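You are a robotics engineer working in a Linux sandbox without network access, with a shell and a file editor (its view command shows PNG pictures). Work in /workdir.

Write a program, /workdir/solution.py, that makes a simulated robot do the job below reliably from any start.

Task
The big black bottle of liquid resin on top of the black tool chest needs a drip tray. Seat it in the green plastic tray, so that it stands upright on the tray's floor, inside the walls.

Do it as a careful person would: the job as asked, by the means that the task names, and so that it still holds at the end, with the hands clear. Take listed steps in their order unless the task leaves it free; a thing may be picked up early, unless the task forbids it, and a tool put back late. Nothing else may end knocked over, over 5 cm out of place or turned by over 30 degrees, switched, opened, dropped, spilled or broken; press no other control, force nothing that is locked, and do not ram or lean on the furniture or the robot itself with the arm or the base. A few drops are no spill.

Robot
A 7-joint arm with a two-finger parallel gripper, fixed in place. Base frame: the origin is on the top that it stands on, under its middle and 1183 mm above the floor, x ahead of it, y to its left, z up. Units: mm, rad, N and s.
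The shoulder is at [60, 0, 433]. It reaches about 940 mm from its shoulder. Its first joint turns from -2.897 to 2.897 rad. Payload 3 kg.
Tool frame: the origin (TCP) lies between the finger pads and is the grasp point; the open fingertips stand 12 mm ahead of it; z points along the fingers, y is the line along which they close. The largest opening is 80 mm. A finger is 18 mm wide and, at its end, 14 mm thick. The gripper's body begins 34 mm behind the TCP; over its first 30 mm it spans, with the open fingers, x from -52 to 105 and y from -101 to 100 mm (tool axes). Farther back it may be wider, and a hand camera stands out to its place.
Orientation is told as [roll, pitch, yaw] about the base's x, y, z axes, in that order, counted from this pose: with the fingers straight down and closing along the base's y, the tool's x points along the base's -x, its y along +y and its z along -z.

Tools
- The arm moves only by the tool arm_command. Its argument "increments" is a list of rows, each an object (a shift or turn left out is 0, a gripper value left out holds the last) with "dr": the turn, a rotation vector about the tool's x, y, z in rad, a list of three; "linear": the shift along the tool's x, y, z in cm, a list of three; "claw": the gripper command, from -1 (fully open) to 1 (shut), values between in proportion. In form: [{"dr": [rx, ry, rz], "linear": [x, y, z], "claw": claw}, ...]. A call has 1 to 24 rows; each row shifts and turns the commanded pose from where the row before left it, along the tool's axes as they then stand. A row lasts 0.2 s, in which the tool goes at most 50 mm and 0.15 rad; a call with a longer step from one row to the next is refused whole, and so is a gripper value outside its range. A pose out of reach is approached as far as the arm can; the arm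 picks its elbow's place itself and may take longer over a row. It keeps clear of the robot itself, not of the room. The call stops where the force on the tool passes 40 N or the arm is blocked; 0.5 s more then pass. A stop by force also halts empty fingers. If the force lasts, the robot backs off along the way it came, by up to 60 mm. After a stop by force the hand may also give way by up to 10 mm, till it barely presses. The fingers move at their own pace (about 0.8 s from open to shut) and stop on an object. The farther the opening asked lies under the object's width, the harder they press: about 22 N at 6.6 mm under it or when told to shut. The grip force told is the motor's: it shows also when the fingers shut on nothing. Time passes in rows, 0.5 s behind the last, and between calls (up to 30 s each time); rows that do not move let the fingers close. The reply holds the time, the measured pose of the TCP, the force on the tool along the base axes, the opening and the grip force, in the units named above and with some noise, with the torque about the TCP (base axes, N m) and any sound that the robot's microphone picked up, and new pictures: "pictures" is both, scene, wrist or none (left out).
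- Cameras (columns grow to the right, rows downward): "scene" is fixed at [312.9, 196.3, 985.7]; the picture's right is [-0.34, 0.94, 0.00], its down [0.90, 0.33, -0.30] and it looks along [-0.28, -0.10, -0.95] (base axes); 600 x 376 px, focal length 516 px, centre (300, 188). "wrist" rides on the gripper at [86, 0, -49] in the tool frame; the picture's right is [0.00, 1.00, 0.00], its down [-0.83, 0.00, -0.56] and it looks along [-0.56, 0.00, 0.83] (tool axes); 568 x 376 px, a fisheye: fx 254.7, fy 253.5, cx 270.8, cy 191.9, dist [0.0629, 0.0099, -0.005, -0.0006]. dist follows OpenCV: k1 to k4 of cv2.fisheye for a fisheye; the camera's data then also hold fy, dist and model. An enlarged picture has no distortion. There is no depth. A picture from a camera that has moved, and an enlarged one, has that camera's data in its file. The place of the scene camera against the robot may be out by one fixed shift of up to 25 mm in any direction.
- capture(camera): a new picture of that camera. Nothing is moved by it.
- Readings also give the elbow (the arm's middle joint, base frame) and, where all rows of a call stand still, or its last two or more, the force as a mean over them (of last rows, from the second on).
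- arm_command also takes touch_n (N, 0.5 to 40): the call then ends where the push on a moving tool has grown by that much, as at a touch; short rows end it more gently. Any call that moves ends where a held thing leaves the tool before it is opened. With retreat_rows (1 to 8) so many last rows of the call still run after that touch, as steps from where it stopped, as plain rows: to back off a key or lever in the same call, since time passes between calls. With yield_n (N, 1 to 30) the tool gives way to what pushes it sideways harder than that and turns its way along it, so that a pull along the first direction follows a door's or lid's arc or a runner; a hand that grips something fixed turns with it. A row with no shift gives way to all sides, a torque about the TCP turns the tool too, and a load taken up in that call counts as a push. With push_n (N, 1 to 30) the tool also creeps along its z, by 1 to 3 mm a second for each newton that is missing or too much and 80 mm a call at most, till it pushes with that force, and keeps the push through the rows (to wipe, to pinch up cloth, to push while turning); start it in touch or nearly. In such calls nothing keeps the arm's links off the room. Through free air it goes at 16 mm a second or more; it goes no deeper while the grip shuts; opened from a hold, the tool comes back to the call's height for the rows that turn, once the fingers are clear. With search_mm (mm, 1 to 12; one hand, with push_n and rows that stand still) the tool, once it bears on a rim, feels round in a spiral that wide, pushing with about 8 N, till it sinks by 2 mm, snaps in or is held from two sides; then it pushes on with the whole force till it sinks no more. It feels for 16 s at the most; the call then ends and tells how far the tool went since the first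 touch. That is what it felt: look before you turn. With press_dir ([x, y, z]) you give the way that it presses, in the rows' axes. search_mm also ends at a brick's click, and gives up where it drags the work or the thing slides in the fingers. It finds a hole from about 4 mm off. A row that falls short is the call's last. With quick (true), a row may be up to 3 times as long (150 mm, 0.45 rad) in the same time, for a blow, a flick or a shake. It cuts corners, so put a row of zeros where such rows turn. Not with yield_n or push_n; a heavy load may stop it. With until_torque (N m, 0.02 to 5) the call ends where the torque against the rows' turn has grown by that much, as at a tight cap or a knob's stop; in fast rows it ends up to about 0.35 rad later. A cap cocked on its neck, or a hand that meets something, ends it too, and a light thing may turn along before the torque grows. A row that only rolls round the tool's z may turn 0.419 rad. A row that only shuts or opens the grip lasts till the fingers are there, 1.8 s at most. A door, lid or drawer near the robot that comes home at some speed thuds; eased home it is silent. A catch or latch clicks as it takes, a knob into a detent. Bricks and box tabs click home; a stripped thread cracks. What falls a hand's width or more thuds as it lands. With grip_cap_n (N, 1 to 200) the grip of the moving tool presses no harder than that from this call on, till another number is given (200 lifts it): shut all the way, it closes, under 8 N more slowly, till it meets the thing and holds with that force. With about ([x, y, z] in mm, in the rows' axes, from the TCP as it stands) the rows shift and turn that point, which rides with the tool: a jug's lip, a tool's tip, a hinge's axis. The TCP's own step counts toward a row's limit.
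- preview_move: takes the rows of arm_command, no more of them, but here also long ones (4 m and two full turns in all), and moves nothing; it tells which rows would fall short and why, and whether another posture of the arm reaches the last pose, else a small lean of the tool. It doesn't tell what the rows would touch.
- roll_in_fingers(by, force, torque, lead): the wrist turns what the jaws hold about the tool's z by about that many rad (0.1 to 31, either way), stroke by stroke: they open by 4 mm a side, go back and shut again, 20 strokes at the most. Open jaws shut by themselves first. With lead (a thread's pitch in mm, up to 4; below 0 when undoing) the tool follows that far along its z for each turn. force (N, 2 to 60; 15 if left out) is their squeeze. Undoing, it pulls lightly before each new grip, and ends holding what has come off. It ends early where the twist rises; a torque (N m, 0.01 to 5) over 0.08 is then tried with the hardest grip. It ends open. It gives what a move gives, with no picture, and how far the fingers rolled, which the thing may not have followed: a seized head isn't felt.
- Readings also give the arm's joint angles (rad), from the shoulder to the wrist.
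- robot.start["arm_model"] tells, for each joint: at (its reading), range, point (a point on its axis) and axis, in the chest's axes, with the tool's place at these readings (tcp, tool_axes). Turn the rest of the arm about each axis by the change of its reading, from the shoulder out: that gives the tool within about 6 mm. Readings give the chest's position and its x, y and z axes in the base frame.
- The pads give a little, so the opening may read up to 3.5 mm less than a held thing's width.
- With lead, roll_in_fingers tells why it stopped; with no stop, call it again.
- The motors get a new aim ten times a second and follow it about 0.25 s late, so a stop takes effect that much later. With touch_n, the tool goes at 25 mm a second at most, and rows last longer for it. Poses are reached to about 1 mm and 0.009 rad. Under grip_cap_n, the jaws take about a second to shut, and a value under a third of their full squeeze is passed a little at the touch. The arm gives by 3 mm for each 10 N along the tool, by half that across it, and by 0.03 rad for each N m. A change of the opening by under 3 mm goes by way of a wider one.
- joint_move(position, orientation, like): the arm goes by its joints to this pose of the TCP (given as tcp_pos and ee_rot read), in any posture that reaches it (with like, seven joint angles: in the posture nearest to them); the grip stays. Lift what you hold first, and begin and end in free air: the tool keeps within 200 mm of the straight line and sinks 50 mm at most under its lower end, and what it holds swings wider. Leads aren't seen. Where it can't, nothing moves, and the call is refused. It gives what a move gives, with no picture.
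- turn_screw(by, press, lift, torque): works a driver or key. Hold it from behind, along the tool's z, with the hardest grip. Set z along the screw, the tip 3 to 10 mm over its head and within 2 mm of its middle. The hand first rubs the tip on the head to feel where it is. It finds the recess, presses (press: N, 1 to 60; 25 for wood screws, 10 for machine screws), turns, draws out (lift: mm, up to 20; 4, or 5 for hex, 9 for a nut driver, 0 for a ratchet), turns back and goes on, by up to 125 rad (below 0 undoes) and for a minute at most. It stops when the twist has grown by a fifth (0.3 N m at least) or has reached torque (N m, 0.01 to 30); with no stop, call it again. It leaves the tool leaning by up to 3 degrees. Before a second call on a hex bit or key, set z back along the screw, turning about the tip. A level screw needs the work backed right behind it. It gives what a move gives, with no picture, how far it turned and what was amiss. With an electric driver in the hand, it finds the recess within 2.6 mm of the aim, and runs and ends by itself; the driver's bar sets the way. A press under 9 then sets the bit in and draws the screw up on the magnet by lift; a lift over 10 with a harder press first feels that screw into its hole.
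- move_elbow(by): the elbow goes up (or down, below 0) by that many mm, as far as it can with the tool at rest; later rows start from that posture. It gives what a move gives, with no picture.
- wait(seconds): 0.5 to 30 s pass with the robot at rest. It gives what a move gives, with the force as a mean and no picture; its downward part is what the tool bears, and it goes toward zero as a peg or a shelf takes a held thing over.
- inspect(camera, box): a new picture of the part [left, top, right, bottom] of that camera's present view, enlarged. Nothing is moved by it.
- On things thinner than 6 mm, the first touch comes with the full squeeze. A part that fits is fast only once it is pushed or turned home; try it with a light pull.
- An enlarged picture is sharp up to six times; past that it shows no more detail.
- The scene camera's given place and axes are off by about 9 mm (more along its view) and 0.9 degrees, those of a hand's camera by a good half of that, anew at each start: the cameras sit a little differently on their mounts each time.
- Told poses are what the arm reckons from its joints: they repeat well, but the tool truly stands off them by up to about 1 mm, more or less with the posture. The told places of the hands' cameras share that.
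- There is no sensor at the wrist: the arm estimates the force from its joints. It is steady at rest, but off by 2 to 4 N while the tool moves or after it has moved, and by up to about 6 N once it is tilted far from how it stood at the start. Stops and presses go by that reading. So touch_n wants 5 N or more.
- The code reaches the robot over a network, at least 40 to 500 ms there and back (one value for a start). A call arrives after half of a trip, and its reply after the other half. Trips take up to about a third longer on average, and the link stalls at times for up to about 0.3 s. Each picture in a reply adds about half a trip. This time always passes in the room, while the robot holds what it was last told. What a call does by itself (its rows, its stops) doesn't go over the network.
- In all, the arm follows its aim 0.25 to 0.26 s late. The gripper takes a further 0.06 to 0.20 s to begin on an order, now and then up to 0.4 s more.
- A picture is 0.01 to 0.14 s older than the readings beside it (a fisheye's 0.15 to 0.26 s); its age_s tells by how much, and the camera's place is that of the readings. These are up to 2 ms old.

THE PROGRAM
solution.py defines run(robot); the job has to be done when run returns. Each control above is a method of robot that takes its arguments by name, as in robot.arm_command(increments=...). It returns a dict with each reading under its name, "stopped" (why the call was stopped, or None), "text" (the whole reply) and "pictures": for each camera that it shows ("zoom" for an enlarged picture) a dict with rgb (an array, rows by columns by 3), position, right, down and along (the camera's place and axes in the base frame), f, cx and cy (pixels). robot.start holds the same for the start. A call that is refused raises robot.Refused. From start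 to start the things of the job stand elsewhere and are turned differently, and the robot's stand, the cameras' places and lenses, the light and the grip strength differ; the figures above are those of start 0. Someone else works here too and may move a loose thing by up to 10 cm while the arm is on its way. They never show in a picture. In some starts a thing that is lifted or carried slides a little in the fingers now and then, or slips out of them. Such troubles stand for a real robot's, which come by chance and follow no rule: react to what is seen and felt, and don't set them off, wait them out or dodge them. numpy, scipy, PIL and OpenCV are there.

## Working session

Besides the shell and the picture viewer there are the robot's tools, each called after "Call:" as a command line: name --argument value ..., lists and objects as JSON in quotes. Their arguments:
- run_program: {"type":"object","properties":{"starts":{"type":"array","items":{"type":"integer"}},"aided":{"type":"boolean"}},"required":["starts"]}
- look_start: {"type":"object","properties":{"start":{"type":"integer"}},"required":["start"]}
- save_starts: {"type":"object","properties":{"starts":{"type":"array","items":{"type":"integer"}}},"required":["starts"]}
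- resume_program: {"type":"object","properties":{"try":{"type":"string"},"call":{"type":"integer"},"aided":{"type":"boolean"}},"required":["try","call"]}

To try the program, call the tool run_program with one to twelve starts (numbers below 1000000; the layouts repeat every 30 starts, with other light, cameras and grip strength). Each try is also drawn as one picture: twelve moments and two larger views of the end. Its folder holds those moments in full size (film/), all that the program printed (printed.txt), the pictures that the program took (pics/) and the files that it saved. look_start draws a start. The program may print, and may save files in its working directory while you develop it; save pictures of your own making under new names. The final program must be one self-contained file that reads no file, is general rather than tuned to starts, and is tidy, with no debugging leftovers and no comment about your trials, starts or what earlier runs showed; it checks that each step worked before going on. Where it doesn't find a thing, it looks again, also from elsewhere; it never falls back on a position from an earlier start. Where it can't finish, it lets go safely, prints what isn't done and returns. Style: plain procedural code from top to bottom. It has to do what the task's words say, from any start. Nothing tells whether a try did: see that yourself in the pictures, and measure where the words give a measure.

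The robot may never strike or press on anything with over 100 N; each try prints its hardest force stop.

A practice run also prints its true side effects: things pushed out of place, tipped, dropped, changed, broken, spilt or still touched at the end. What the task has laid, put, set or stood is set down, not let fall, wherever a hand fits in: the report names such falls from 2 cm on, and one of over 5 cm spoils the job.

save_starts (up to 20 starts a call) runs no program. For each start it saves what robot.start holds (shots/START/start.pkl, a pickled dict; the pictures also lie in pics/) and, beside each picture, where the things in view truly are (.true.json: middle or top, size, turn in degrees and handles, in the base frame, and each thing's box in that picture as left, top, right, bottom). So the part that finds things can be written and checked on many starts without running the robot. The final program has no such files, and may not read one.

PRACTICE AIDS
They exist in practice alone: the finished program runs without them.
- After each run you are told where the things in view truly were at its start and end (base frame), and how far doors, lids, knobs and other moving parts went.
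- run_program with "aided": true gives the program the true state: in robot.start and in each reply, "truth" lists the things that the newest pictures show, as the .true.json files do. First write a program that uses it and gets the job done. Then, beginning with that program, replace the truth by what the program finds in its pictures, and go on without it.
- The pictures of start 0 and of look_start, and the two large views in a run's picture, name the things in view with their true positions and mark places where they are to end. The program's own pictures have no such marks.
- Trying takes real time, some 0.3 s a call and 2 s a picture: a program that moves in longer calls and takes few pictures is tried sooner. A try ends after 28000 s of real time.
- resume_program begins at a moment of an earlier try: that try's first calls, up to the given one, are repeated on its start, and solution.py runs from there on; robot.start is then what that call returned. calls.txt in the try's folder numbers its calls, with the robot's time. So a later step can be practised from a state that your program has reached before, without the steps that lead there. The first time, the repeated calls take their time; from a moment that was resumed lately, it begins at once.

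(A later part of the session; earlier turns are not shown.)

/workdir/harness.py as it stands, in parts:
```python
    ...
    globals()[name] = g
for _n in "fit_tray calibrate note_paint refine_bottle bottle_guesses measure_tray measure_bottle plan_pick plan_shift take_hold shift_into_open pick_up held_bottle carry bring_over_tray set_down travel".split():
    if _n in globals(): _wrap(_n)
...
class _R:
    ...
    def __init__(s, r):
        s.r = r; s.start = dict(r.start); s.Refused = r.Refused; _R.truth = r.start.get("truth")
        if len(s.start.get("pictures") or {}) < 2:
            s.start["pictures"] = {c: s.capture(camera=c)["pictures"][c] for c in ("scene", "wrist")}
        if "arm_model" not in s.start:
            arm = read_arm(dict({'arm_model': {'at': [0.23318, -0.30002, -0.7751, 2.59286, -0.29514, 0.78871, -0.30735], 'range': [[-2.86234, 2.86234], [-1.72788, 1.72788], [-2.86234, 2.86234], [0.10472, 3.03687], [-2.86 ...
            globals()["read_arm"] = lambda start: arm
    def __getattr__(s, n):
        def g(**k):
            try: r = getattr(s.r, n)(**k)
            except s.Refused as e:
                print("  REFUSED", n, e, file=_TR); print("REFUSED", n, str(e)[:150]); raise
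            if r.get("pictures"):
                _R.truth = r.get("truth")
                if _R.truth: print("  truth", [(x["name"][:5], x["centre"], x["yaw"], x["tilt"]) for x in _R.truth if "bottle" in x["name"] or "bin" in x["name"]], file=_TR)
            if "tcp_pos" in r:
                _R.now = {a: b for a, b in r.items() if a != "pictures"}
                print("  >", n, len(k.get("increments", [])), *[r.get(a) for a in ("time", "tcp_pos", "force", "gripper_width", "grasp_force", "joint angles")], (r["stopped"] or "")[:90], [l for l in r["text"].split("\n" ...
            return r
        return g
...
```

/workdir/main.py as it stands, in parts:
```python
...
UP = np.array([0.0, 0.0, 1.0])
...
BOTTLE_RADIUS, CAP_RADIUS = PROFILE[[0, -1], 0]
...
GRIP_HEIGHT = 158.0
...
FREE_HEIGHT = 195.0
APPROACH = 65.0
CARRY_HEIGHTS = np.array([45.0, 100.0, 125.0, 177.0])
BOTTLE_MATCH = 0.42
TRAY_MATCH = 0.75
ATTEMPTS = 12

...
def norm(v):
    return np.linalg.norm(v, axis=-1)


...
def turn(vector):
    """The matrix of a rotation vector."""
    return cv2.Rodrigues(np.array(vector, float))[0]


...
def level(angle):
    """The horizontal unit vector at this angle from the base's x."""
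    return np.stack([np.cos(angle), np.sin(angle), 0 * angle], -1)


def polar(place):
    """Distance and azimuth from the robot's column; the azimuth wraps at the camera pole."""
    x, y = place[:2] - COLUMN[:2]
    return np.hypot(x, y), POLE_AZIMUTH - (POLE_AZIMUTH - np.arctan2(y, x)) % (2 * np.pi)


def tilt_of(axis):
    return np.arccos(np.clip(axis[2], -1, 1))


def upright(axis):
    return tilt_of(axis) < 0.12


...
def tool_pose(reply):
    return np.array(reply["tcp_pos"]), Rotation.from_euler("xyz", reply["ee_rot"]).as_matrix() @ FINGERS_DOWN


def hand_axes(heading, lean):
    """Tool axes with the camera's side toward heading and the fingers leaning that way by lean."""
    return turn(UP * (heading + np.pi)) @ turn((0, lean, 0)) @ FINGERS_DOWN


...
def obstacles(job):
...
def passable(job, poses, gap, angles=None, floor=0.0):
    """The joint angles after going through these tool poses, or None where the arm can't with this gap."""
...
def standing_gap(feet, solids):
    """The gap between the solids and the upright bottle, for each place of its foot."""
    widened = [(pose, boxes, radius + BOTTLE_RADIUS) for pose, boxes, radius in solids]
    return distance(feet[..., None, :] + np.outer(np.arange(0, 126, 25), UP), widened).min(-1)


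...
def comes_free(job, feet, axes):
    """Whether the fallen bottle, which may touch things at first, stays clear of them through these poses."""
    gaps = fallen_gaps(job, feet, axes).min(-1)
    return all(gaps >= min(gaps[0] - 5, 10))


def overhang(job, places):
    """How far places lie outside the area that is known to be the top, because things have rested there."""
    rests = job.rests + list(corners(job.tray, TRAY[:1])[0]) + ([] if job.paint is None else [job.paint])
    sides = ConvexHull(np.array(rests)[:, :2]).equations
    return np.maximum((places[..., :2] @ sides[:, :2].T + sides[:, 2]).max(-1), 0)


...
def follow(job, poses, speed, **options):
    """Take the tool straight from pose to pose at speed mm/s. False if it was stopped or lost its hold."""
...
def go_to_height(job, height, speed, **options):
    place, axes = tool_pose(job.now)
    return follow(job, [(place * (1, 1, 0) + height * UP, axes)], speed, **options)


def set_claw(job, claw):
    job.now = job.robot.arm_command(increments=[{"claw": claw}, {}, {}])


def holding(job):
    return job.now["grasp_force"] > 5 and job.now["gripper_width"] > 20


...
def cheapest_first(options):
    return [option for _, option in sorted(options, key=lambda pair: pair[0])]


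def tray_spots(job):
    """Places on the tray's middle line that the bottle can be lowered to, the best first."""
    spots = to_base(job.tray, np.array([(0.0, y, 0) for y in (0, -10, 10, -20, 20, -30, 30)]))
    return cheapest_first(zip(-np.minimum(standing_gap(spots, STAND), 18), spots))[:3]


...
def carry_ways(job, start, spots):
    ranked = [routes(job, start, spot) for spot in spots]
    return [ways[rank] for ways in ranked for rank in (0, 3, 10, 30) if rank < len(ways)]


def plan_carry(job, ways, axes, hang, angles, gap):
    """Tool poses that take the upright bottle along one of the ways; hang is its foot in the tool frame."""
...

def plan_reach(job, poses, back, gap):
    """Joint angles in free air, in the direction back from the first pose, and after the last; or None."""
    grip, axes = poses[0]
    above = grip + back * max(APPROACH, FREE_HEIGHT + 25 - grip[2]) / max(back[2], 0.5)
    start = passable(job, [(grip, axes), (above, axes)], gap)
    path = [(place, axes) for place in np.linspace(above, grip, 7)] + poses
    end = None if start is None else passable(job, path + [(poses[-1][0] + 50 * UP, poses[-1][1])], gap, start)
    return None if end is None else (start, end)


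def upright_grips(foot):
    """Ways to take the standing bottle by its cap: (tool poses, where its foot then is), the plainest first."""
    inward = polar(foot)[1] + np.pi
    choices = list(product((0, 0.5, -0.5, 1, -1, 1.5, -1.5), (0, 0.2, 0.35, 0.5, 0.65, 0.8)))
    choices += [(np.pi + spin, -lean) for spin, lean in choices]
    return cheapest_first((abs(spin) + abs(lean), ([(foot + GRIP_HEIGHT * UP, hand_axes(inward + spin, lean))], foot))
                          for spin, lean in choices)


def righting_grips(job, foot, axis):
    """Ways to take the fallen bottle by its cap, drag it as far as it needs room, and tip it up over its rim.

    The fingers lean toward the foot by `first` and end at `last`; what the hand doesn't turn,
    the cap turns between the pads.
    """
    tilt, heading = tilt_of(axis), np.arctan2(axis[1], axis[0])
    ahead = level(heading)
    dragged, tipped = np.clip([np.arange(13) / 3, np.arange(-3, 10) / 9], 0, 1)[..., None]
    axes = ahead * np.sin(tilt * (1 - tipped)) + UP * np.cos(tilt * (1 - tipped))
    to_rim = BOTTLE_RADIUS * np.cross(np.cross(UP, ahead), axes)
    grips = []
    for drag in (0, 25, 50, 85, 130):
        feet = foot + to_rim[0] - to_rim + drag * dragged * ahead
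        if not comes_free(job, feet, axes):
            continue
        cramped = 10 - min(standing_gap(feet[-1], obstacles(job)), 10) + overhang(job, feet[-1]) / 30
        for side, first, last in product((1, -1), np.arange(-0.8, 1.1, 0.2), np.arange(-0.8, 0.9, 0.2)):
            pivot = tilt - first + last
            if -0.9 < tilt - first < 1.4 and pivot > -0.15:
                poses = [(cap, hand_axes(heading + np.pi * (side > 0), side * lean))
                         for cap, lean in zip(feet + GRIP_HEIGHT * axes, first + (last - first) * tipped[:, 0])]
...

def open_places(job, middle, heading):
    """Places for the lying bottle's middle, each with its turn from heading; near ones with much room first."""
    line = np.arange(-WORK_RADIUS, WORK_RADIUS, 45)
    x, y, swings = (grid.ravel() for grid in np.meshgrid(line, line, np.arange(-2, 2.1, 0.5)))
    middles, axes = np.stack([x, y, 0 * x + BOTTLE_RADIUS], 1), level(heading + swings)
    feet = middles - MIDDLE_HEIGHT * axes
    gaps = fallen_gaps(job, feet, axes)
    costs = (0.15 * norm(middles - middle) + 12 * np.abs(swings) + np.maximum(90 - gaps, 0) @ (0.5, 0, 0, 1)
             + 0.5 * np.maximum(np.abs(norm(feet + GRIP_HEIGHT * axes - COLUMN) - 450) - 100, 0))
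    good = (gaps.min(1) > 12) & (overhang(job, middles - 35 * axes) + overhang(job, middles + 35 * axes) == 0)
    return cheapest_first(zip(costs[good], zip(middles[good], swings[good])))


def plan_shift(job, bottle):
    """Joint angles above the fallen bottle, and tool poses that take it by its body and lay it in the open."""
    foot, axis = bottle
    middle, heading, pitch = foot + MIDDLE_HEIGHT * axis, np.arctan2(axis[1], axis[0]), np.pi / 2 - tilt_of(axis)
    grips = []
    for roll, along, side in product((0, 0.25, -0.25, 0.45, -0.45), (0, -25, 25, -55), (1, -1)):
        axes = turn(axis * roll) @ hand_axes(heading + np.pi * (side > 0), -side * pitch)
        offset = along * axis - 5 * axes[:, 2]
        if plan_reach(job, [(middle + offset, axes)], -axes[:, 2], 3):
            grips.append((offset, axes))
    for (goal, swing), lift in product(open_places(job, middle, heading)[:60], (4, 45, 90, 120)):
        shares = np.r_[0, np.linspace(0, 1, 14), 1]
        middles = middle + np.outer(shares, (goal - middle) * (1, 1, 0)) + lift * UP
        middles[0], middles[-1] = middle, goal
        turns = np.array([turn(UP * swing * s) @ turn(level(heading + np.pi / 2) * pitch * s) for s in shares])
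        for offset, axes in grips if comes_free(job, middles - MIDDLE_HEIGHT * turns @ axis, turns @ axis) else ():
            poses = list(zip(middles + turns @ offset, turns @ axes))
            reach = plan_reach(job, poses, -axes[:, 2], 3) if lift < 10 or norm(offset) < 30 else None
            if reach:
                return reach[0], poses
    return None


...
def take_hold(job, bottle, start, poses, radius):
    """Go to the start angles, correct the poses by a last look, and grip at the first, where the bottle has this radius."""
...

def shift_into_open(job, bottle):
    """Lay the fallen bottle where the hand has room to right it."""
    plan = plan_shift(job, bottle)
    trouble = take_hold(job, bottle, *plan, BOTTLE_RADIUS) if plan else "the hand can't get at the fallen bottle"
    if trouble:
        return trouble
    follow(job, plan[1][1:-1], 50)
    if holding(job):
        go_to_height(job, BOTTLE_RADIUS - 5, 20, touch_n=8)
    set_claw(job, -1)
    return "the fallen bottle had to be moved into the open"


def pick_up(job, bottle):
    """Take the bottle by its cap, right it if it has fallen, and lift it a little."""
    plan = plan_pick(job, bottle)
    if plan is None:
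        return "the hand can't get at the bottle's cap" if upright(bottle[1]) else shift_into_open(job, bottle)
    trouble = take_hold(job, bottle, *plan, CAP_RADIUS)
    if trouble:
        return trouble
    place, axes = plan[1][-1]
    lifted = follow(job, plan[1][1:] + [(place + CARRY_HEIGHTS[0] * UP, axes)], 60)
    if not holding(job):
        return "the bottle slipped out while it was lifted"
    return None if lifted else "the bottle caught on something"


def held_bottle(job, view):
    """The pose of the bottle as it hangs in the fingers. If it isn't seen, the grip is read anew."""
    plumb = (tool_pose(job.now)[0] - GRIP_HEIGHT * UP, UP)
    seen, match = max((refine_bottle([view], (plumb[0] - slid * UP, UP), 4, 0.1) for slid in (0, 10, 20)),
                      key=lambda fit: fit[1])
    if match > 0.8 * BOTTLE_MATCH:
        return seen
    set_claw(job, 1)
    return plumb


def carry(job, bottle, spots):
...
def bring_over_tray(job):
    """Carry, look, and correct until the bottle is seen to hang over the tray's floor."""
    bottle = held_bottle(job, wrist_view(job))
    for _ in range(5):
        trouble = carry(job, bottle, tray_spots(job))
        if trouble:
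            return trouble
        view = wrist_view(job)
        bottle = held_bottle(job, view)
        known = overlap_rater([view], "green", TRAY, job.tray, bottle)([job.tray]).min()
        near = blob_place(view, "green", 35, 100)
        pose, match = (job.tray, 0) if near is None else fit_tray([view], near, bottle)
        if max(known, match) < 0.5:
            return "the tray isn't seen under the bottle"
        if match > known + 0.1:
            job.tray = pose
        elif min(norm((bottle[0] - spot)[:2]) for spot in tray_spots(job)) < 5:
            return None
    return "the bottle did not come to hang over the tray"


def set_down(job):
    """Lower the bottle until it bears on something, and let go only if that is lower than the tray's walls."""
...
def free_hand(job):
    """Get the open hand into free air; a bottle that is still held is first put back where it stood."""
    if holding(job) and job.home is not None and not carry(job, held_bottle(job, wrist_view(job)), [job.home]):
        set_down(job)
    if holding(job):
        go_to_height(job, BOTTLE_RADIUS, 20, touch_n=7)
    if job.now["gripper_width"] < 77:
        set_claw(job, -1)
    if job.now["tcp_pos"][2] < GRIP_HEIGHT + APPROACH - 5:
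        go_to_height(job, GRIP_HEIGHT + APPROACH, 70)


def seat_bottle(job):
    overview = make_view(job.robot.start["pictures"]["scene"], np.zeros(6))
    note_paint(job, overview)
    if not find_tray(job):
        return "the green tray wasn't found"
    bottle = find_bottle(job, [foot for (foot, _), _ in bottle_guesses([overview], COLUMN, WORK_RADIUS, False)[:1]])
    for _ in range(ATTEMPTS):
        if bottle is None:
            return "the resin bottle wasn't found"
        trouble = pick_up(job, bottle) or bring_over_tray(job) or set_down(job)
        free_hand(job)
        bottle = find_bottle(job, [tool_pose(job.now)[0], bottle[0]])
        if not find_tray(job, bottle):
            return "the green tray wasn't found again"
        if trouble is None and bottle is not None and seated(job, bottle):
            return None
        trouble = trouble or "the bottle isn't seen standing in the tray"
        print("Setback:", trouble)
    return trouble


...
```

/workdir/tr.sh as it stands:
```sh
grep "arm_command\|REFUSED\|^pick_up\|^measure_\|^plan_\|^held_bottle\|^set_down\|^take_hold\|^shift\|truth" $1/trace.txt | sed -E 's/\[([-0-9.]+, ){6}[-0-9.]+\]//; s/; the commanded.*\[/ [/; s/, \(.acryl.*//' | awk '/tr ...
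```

View /tmp/o.png

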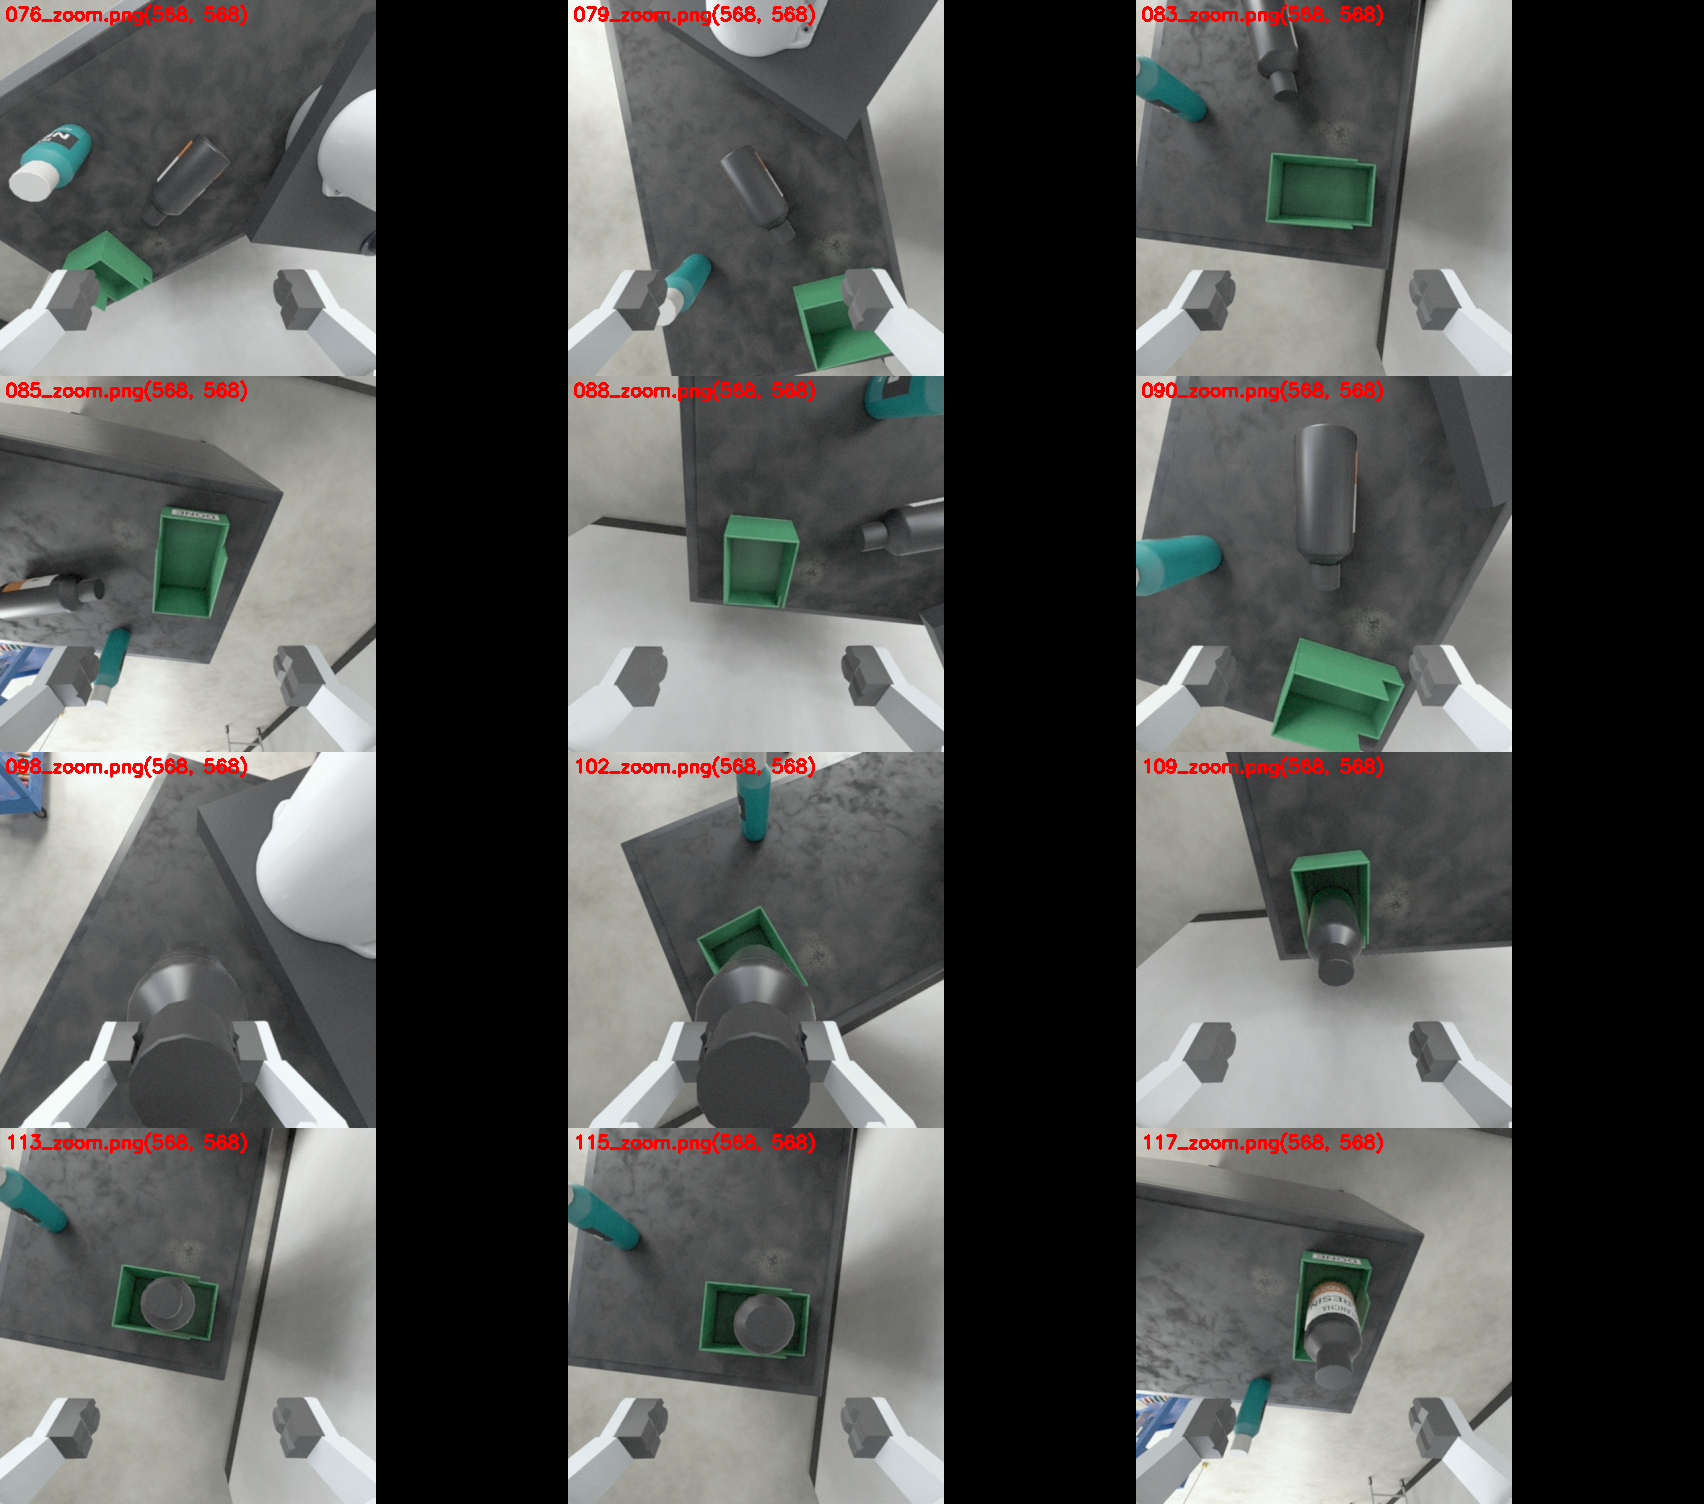

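```bash
cd /workdir && cp main.py main_v3.py && python3 - <<'E'
s=open('main.py').read()
def rep(a,b):
    global s
    assert s.count(a)==1,(s.count(a),a)
    s=s.replace(a,b)
def between(a,b,new):
    global s
    i=s.index(a);j=s.index(b,i) if b else len(s)
    s=s[:i]+new+s[j:]
between('def plan_reach','def open_places','''def plan_reach(job, poses, back, gap):
    """Joint angles in free air, toward back from the first pose, from which the arm gets through all and out."""
    (first, first_axes), (last, last_axes) = poses[0], poses[-1]
    above = first + back * max(APPROACH, REST_HEIGHT - first[2]) / max(back[2], 0.5)
    start = passable(job, [poses[0], (above, first_axes)], gap)
    way_in = [(place, first_axes) for place in np.linspace(above, first, 7)]
    way_out = [(last + UP * rise, last_axes) for rise in np.linspace(0, max(APPROACH, REST_HEIGHT - last[2]), 4)]
    return None if start is None or passable(job, way_in + poses + way_out, gap, start) is None else start


def plan_pick(job, foot):
    """Joint angles above the standing bottle and the plainest grip on its cap with which it can be carried."""
    inward = polar(foot)[1] + np.pi
    choices = list(product((0, 0.5, -0.5, 1, -1, 1.5, -1.5), (0, 0.2, 0.35, 0.5, 0.65, 0.8)))
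    choices += [(np.pi + spin, -lean) for spin, lean in choices]
    ways = carry_ways(job, foot + CARRY_HEIGHTS[0] * UP, tray_spots(job))
    for gap, (spin, lean) in product((15, 4), sorted(choices, key=lambda choice: np.abs(choice).sum())):
        axes = hand_axes(inward + spin, lean)
        poses = [(foot + GRIP_HEIGHT * UP, axes)]
        start = plan_reach(job, poses, UP, gap)
        if start is not None and plan_carry(job, ways, axes, -GRIP_HEIGHT * UP @ axes, start, gap):
            return start, poses
    return None


def plan_righting(job, bottle):
    """Joint angles above the fallen bottle's cap, and tool poses that drag it clear and tip it up over its rim.

    The fingers lean toward the foot by `first` and end at `last`; what the hand doesn't turn,
    the cap turns between the pads.
    """
    foot, axis = bottle
    tilt, heading = tilt_of(axis), np.arctan2(axis[1], axis[0])
    ahead = level(heading)
    dragged, tipped = np.clip([np.arange(13) / 3, np.arange(-3, 10) / 9], 0, 1)[..., None]
    axes = ahead * np.sin(tilt * (1 - tipped)) + UP * np.cos(tilt * (1 - tipped))
    to_rim = BOTTLE_RADIUS * np.cross(np.cross(UP, ahead), axes)
    rim = foot + to_rim[0]
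    options = []
    for drag in (0, 25, 50, 85, 130) if rim[2] < 12 else ():
        feet = rim - to_rim + drag * dragged * ahead - rim[2] * tipped * UP
        if not comes_free(job, feet, axes) or overhang(job, feet[-1]) > 0:
            continue
        cramped = 10 - min(standing_gap(feet[-1], obstacles(job)), 10)
        for side, first, last in product((1, -1), np.arange(-0.8, 1.1, 0.2), np.arange(-0.8, 0.9, 0.2)):
            pivot = tilt - first + last
            if -0.9 < tilt - first < 1.4 and pivot > -0.15:
                poses = [(cap, hand_axes(heading + np.pi * (side > 0), side * lean))
                         for cap, lean in zip(feet + GRIP_HEIGHT * axes, first + (last - first) * tipped[:, 0])]
                options.append((abs(pivot) + 0.3 * abs(last) + 0.4 * abs(first) + drag / 200 + 0.4 * cramped, poses))
    for gap, poses in product((12, 4), cheapest_first(options)):
        start = plan_reach(job, poses, UP, gap)
        if start is not None:
            return start, poses
    return None


''')
rep('if plan_reach(job, [(middle + offset, axes)], -axes[:, 2], 3):','if passable(job, [(middle + offset, axes)], 3) is not None:')
rep('''            reach = plan_reach(job, poses, -axes[:, 2], 3) if lift < 10 or norm(offset) < 30 else None
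            if reach:
                return reach[0], poses
''','''            start = plan_reach(job, poses, -axes[:, 2], 3) if lift < 10 or norm(offset) < 30 else None
            if start is not None:
                return start, poses
''')
rep('APPROACH = 65.0\n','APPROACH = 62.0\nREST_HEIGHT = GRIP_HEIGHT + APPROACH\n')
between('def shift_into_open','def held_bottle','''def shift_into_open(job, bottle):
    """Lay the fallen bottle where the hand has room to stand it up."""
    plan = plan_shift(job, bottle)
    trouble = take_hold(job, bottle, *plan, BOTTLE_RADIUS) if plan else "the hand can't get at the fallen bottle"
    if trouble:
        return trouble
    moved = follow(job, plan[1][1:-1], 50)
    if holding(job):
        go_to_height(job, BOTTLE_RADIUS - 5, 15, touch_n=8)
    set_claw(job, -1)
    return None if moved else "the fallen bottle did not get into the open"


def stand_up(job, bottle):
    """Tip the fallen bottle up, gripping so lightly that its cap can turn; or else make room for that."""
    plan = plan_righting(job, bottle)
    if plan is None:
        return shift_into_open(job, bottle)
    trouble = take_hold(job, bottle, *plan, CAP_RADIUS)
    if trouble:
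        return trouble
    tipped = follow(job, plan[1][1:], 50, grip_cap_n=LIGHT_GRIP)
    set_claw(job, -1)
    return None if tipped else "the fallen bottle did not come up"


def pick_up(job, bottle):
    """Take the standing bottle by its cap and lift it a little."""
    plan = plan_pick(job, bottle[0])
    trouble = take_hold(job, bottle, *plan, CAP_RADIUS) if plan else "the hand can't get at the bottle's cap"
    if trouble:
        return trouble
    lifted = go_to_height(job, job.now["tcp_pos"][2] + CARRY_HEIGHTS[0], 60)
    if not holding(job):
        return "the bottle slipped out while it was lifted"
    return None if lifted else "the bottle caught on something"


''')
rep('increments=[{"claw": claw}, {}, {}])','increments=[{"claw": claw}, {}, {}], grip_cap_n=FULL_GRIP)')
rep('ATTEMPTS = 12','LIGHT_GRIP, FULL_GRIP = 10, 200\nATTEMPTS = 12')
rep('''    if job.now["tcp_pos"][2] < GRIP_HEIGHT + APPROACH - 5:
        go_to_height(job, GRIP_HEIGHT + APPROACH, 70)''','''    if job.now["tcp_pos"][2] < REST_HEIGHT - 5:
        go_to_height(job, REST_HEIGHT, 70)''')
rep('elif min(norm((bottle[0] - spot)[:2])','elif upright(bottle[1]) and min(norm((bottle[0] - spot)[:2])')
rep('did not come to hang over the tray','did not come to hang upright over the tray')
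rep('''        trouble = pick_up(job, bottle) or bring_over_tray(job) or set_down(job)
''','''        if upright(bottle[1]):
            trouble = pick_up(job, bottle) or bring_over_tray(job) or set_down(job)
        else:
            trouble = stand_up(job, bottle)
''')
rep('''"the bottle isn't seen standing in the tray"
        print("Setback:", trouble)''','''"the bottle doesn't stand in the tray yet"
        print("Setback:", trouble)''')
open('main.py','w').write(s)
h=open('harness.py').read()
h=h.replace('plan_pick plan_shift','plan_pick plan_righting stand_up plan_shift')
i=h.index('        if "arm_model" not in s.start:');j=h.index('    def __getattr__')
open('harness.py','w').write(h[:i]+h[j:])
E
cat > drill.py <<'E'

# ======== development drill: put the bottle into a fallen state once, to practise the recovery
_bring = bring_over_tray; _done = []
def bring_over_tray(job):
    if _done: return _bring(job)
    _done.append(1)
    rnd = np.random.default_rng(int(abs(job.robot.start["pictures"]["scene"]["position"][0]) * 100) + _SEED)
    place, axes = tool_pose(job.now)
    poses = plan_carry(job, carry_ways(job, place - GRIP_HEIGHT * UP, tray_spots(job)), axes, -GRIP_HEIGHT * UP @ axes, np.array(job.now["joint angles"]), 2)
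    low = sum(p[0][2] < 220 for p in poses)
    mode = rnd.choice(_MODES)
    if mode == "rim":
        k = min(low + int(rnd.integers(2, 5)), len(poses) - 2)
        follow(job, poses[:k + 1], 70); set_claw(job, -1)
    elif mode == "tip":
        follow(job, poses[:max(1, int(low * rnd.uniform(.4, 1)))], 70); go_to_height(job, GRIP_HEIGHT, 40)
        place, axes = tool_pose(job.now); d = level(rnd.uniform(0, 6.28))
        if d @ level(polar(place)[1]) < -0.3 and polar(place)[0] < 330: d = -d
        rim = place * (1, 1, 0) + 36 * d
        R = [turn(np.cross(UP, d) * a) for a in (.2, .4, .65)]
        follow(job, [(rim + r @ (place - rim), r @ axes) for r in R], 60); set_claw(job, -1)
    job.robot.wait(seconds=2)
    return "drill " + mode
E
sed -i 's/\\|^shift/\\|^shift\\|^stand_up/' tr.sh
(cat main.py harness.py; echo '_SEED=0;_MODES=["rim","tip"]'; cat drill.py) > solution.py; python3 plantest.py | awk '{print $1,$NF}' | tr '\n' ' '
```

```text
Traceback (most recent call last):
  File "/workdir/plantest.py", line 15, in <module>
    p=plan_pick(job,(b,UP));t=time.time()-t
  File "/workdir/main.py", line 732, in plan_pick
    inward = polar(foot)[1] + np.pi
             ~~~~~^^^^^^
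  File "/workdir/main.py", line 83, in polar
    x, y = place[:2] - COLUMN[:2]
           ~~~~~~~~~~^~~~~~~~~~~~
ValueError: operands could not be broadcast together with shapes (2,3) (2,) 
```

Call:
run_program --starts '[7,10,11,13,19,20,24,25,26,27,28,29]' --aided true

```text
start 7: the program ran to its end; ended at 198 s after 81 calls; force stops 0; side effects: none; picture: runs/012_start7/film.png
truly, at the start (base frame, mm): resin bottle middle [243.0, 43.0, 88.0], turned 15.0 degrees; parts bin middle [517.0, 134.0, 38.0], turned -101.0 degrees
truly, at the end (base frame, mm): resin bottle middle [522.0, 136.0, 90.0], turned -51.0 degrees; parts bin middle [518.0, 134.0, 38.0], turned -101.0 degrees; acrylic paint bottle middle [455.0, -82.0, 75.0], turned 19.0 degrees
truly, parts that move: tool chest sixth drawer slides from 0 (shut) to 360 (open) mm: 0 at the start, 0 to 0 on the way, 0 at the end
Setback: drill tip
Setback: the bottle doesn't stand in the tray yet
The bottle stands in the tray.

start 10: the program ran to its end; ended at 185 s after 82 calls; force stops 0; side effects: none; picture: runs/012_start10/film.png
truly, at the start (base frame, mm): resin bottle middle [62.0, -250.0, 88.0], turned -155.0 degrees; parts bin middle [48.0, -558.0, 38.0], turned 125.0 degrees; acrylic paint bottle middle [-132.0, -496.0, 75.0], turned -71.0 degrees
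truly, at the end (base frame, mm): resin bottle middle [47.0, -559.0, 90.0], turned -146.0 degrees; parts bin middle [48.0, -558.0, 38.0], turned 125.0 degrees; acrylic paint bottle middle [-132.0, -496.0, 75.0], turned -71.0 degrees
truly, parts that move: tool chest sixth drawer slides from 0 (shut) to 360 (open) mm: 0 at the start, 0 to 0 on the way, 0 at the end; tool chest fifth drawer slides from 0 (shut) to 360 (open) mm: 0 at the start, 0 to 0 on the way, 0 at the end
Setback: drill tip
Setback: the bottle doesn't stand in the tray yet
The bottle stands in the tray.

start 11: the program ran to its end; ended at 189 s after 81 calls; force stops 0; side effects: none; picture: runs/012_start11/film.png
truly, at the start (base frame, mm): resin bottle middle [260.0, -11.0, 88.0], turned 9.0 degrees; parts bin middle [391.0, 309.0, 38.0], turned -165.0 degrees
truly, at the end (base frame, mm): resin bottle middle [393.0, 307.0, 90.0], turned 59.0 degrees; parts bin middle [391.0, 309.0, 38.0], turned -165.0 degrees; acrylic paint bottle middle [544.0, 216.0, 75.0], turned 64.0 degrees
truly, parts that move: tool chest sixth drawer slides from 0 (shut) to 360 (open) mm: 0 at the start, 0 to 0 on the way, 0 at the end; tool chest fifth drawer slides from 0 (shut) to 360 (open) mm: 0 at the start, 0 to 0 on the way, 0 at the end; tool chest fourth drawer slides from 0 (shut) to 360 (open) mm: 0 at the start, 0 to 0 on the way, 0 at the end
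Setback: drill tip
Setback: the bottle doesn't stand in the tray yet
The bottle stands in the tray.

start 13: the program ran to its end; ended at 757 s after 252 calls; force stops 0; side effects: partsbin was pushed out of place; picture: runs/012_start13/film.png
truly, at the start (base frame, mm): resin bottle middle [-2.0, -186.0, 88.0], turned -72.0 degrees; parts bin middle [59.0, -468.0, 38.0], turned 170.0 degrees; acrylic paint bottle middle [-182.0, -404.0, 75.0], turned -71.0 degrees
truly, at the end (base frame, mm): resin bottle middle [3.0, -304.0, 36.0], turned -83.0 degrees; parts bin middle [58.0, -522.0, 38.0], turned 167.0 degrees; acrylic paint bottle middle [-182.0, -404.0, 75.0], turned -71.0 degrees
truly, parts that move: tool chest sixth drawer slides from 0 (shut) to 360 (open) mm: 0 at the start, 0 to 0 on the way, 0 at the end
Setback: drill rim
Setback: the bottle doesn't stand in the tray yet
Setback: the bottle doesn't stand in the tray yet
Setback: the bottle doesn't stand in the tray yet
Setback: the bottle doesn't stand in the tray yet
Setback: the bottle doesn't stand in the tray yet
Setback: the bottle doesn't stand in the tray yet
Setback: the bottle doesn't stand in the tray yet
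Setback: the bottle doesn't stand in the tray yet
Setback: the bottle doesn't stand in the tray yet
Setback: the bottle doesn't stand in the tray yet
Setback: the bottle doesn't stand in the tray yet
Not done, the bottle is not seated in the tray: the bottle doesn't stand in the tray yet.

start 19: the program ran to its end; ended at 225 s after 98 calls; force stops 0; side effects: none; picture: runs/012_start19/film.png
truly, at the start (base frame, mm): resin bottle middle [313.0, 63.0, 88.0], turned 110.0 degrees; parts bin middle [340.0, 350.0, 38.0], turned -45.0 degrees
truly, at the end (base frame, mm): resin bottle middle [341.0, 348.0, 90.0], turned 179.0 degrees; parts bin middle [340.0, 350.0, 38.0], turned -45.0 degrees; acrylic paint bottle middle [540.0, 353.0, 75.0], turned 64.0 degrees
truly, parts that move: tool chest sixth drawer slides from 0 (shut) to 360 (open) mm: 0 at the start, 0 to 0 on the way, 0 at the end; tool chest fifth drawer slides from 0 (shut) to 360 (open) mm: 0 at the start, 0 to 0 on the way, 0 at the end; tool chest fourth drawer slides from 0 (shut) to 360 (open) mm: 0 at the start, 0 to 0 on the way, 0 at the end
Setback: drill tip
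Setback: the bottle doesn't stand in the tray yet
Setback: the bottle doesn't stand in the tray yet
The bottle stands in the tray.

start 20: the program ran to its end; ended at 503 s after 171 calls; force stops 0; side effects: resin on the floor; picture: runs/012_start20/film.png
truly, at the start (base frame, mm): resin bottle middle [314.0, -38.0, 88.0], turned 69.0 degrees; parts bin middle [218.0, 206.0, 38.0], turned -149.0 degrees
truly, at the end (base frame, mm): resin bottle middle [624.0, -554.0, -1147.0], turned 25.0 degrees; parts bin middle [218.0, 206.0, 38.0], turned -149.0 degrees; acrylic paint bottle middle [598.0, 270.0, 75.0], turned 64.0 degrees; tool chest sixth drawer middle [299.0, 44.0, -146.0], slid to -0.0 (shut 0.0, open 360.0)
truly, parts that move: tool chest sixth drawer slides from 0 (shut) to 360 (open) mm: 0 at the start, 0 to 0 on the way, -0 at the end; tool chest fifth drawer slides from 0 (shut) to 360 (open) mm: 0 at the start, 0 to 0 on the way, 0 at the end
Setback: drill tip
Setback: the hand can't get at the fallen bottle
Setback: the hand can't get at the fallen bottle
Setback: the hand can't get at the fallen bottle
Setback: the hand can't get at the fallen bottle
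Setback: the fingers did not close on the bottle as they should
Setback: the hand can't get at the fallen bottle
Setback: the hand can't get at the fallen bottle
Setback: the hand can't get at the fallen bottle
Setback: the hand can't get at the fallen bottle
Setback: the fingers did not close on the bottle as they should
Setback: the hand can't get at the fallen bottle
Not done, the bottle is not seated in the tray: the hand can't get at the fallen bottle.

start 24: the program ran to its end; ended at 393 s after 130 calls; force stops 0; side effects: none; picture: runs/012_start24/film.png
truly, at the start (base frame, mm): resin bottle middle [13.0, -243.0, 88.0], turned 103.0 degrees; parts bin middle [332.0, -218.0, 38.0], turned -47.0 degrees; acrylic paint bottle middle [121.0, -449.0, 75.0], turned -26.0 degrees
truly, at the end (base frame, mm): resin bottle middle [331.0, -220.0, 90.0], turned 102.0 degrees; parts bin middle [332.0, -218.0, 38.0], turned -47.0 degrees; acrylic paint bottle middle [121.0, -449.0, 75.0], turned -26.0 degrees
truly, parts that move: tool chest sixth drawer slides from 0 (shut) to 360 (open) mm: 0 at the start, 0 to 0 on the way, 0 at the end
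Setback: drill tip
Setback: the bottle doesn't stand in the tray yet
Setback: the hand met something on its way to the bottle
Setback: the bottle doesn't stand in the tray yet
Setback: the bottle doesn't stand in the tray yet
The bottle stands in the tray.

start 25: the program ran to its end; ended at 351 s after 140 calls; force stops 1, the hardest at 40 N; side effects: none; picture: runs/012_start25/film.png
truly, at the start (base frame, mm): resin bottle middle [56.0, -226.0, 88.0], turned 110.0 degrees; parts bin middle [436.0, -170.0, 38.0], turned 150.0 degrees; acrylic paint bottle middle [323.0, -416.0, 75.0], turned -26.0 degrees
truly, at the end (base frame, mm): resin bottle middle [372.0, -189.0, 162.0], turned 170.0 degrees; parts bin middle [437.0, -170.0, 38.0], turned 150.0 degrees
truly, parts that move: tool chest sixth drawer slides from 0 (shut) to 360 (open) mm: 0 at the start, 0 to 0 on the way, 0 at the end; tool chest fifth drawer slides from 0 (shut) to 360 (open) mm: 0 at the start, 0 to 0 on the way, 0 at the end
Not done, the bottle is not seated in the tray: the green tray wasn't found again.

start 26: the program ran to its end; ended at 261 s after 99 calls; force stops 0; side effects: partsbin was pushed out of place; picture: runs/012_start26/film.png
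truly, at the start (base frame, mm): resin bottle middle [286.0, 126.0, 88.0], turned -125.0 degrees; parts bin middle [364.0, 376.0, 38.0], turned -42.0 degrees
truly, at the end (base frame, mm): resin bottle middle [458.0, 375.0, 90.0], turned -37.0 degrees; parts bin middle [450.0, 370.0, 38.0], turned -43.0 degrees; acrylic paint bottle middle [487.0, 297.0, 75.0], turned 63.0 degrees
truly, parts that move: tool chest sixth drawer slides from 0 (shut) to 360 (open) mm: 0 at the start, 0 to 0 on the way, 0 at the end
Setback: drill rim
Setback: the bottle doesn't stand in the tray yet
Setback: the bottle doesn't stand in the tray yet
The bottle stands in the tray.

start 27: the program ran to its end; ended at 236 s after 95 calls; force stops 0; side effects: partsbin tipped; resin on the floor; partsbin on the floor; partsbin was pushed out of place; resin was dropped, not set down; picture: runs/012_start27/film.png
truly, at the start (base frame, mm): resin bottle middle [232.0, 133.0, 88.0], turned -72.0 degrees; parts bin middle [316.0, 356.0, 38.0], turned -156.0 degrees; acrylic paint bottle middle [378.0, 191.0, 75.0], turned 64.0 degrees
truly, at the end (base frame, mm): resin bottle middle [601.0, 575.0, -1146.0], turned -53.0 degrees
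truly, parts that move: tool chest sixth drawer slides from 0 (shut) to 360 (open) mm: 0 at the start, 0 to 0 on the way, 0 at the end
Setback: the bottle slipped out while it was lifted
Setback: drill rim
Not done, the bottle is not seated in the tray: the green tray wasn't found again.

start 28: the program ran to its end; ended at 166 s after 55 calls; force stops 0; side effects: none; picture: runs/012_start28/film.png
truly, at the start (base frame, mm): resin bottle middle [33.0, -182.0, 88.0], turned -81.0 degrees; parts bin middle [54.0, -479.0, 38.0], turned -55.0 degrees; acrylic paint bottle middle [-96.0, -573.0, 75.0], turned -71.0 degrees
truly, at the end (base frame, mm): resin bottle middle [17.0, -287.0, 88.0], turned -77.0 degrees; parts bin middle [54.0, -479.0, 38.0], turned -55.0 degrees; acrylic paint bottle middle [-96.0, -573.0, 75.0], turned -71.0 degrees; tool chest sixth drawer middle [-80.0, -243.0, -146.0], slid to 0.0 (shut 0.0, open 360.0)
truly, parts that move: tool chest sixth drawer slides from 0 (shut) to 360 (open) mm: 0 at the start, 0 to 0 on the way, 0 at the end
Setback: drill tip
Not done, the bottle is not seated in the tray: the green tray wasn't found again.

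start 29: the program crashed; ended at 32 s after 16 calls; force stops 0; side effects: resin is still touched; picture: runs/012_start29/film.png
truly, at the start (base frame, mm): resin bottle middle [289.0, 88.0, 88.0], turned 67.0 degrees; parts bin middle [201.0, 284.0, 38.0], turned -70.0 degrees; acrylic paint bottle middle [314.0, 198.0, 75.0], turned 64.0 degrees
truly, at the end (base frame, mm): resin bottle middle [288.0, 88.0, 132.0], turned 67.0 degrees; parts bin middle [201.0, 284.0, 38.0], turned -70.0 degrees; acrylic paint bottle middle [314.0, 198.0, 75.0], turned 64.0 degrees; tool chest sixth drawer middle [122.0, 80.0, -146.0], slid to 0.0 (shut 0.0, open 360.0)
truly, parts that move: tool chest sixth drawer slides from 0 (shut) to 360 (open) mm: 0 at the start, 0 to 0 on the way, 0 at the end; tool chest fifth drawer slides from 0 (shut) to 360 (open) mm: 0 at the start, 0 to 0 on the way, 0 at the end
Traceback (most recent call last):
  File "solution.py", line 1033, in run
    try: _run(_R(robot))
         ~~~~^^^^^^^^^^^
  File "solution.py", line 979, in run
    trouble = seat_bottle(job)
  File "solution.py", line 961, in seat_bottle
    trouble = pick_up(job, bottle) or bring_over_tray(job) or set_down(job)
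                                      ~~~~~~~~~~~~~~~^^^^^
  File "solution.py", line 1045, in bring_over_tray
    low = sum(p[0][2] < 220 for p in poses)
                                     ^^^^^
TypeError: 'NoneType' object is not iterable
```

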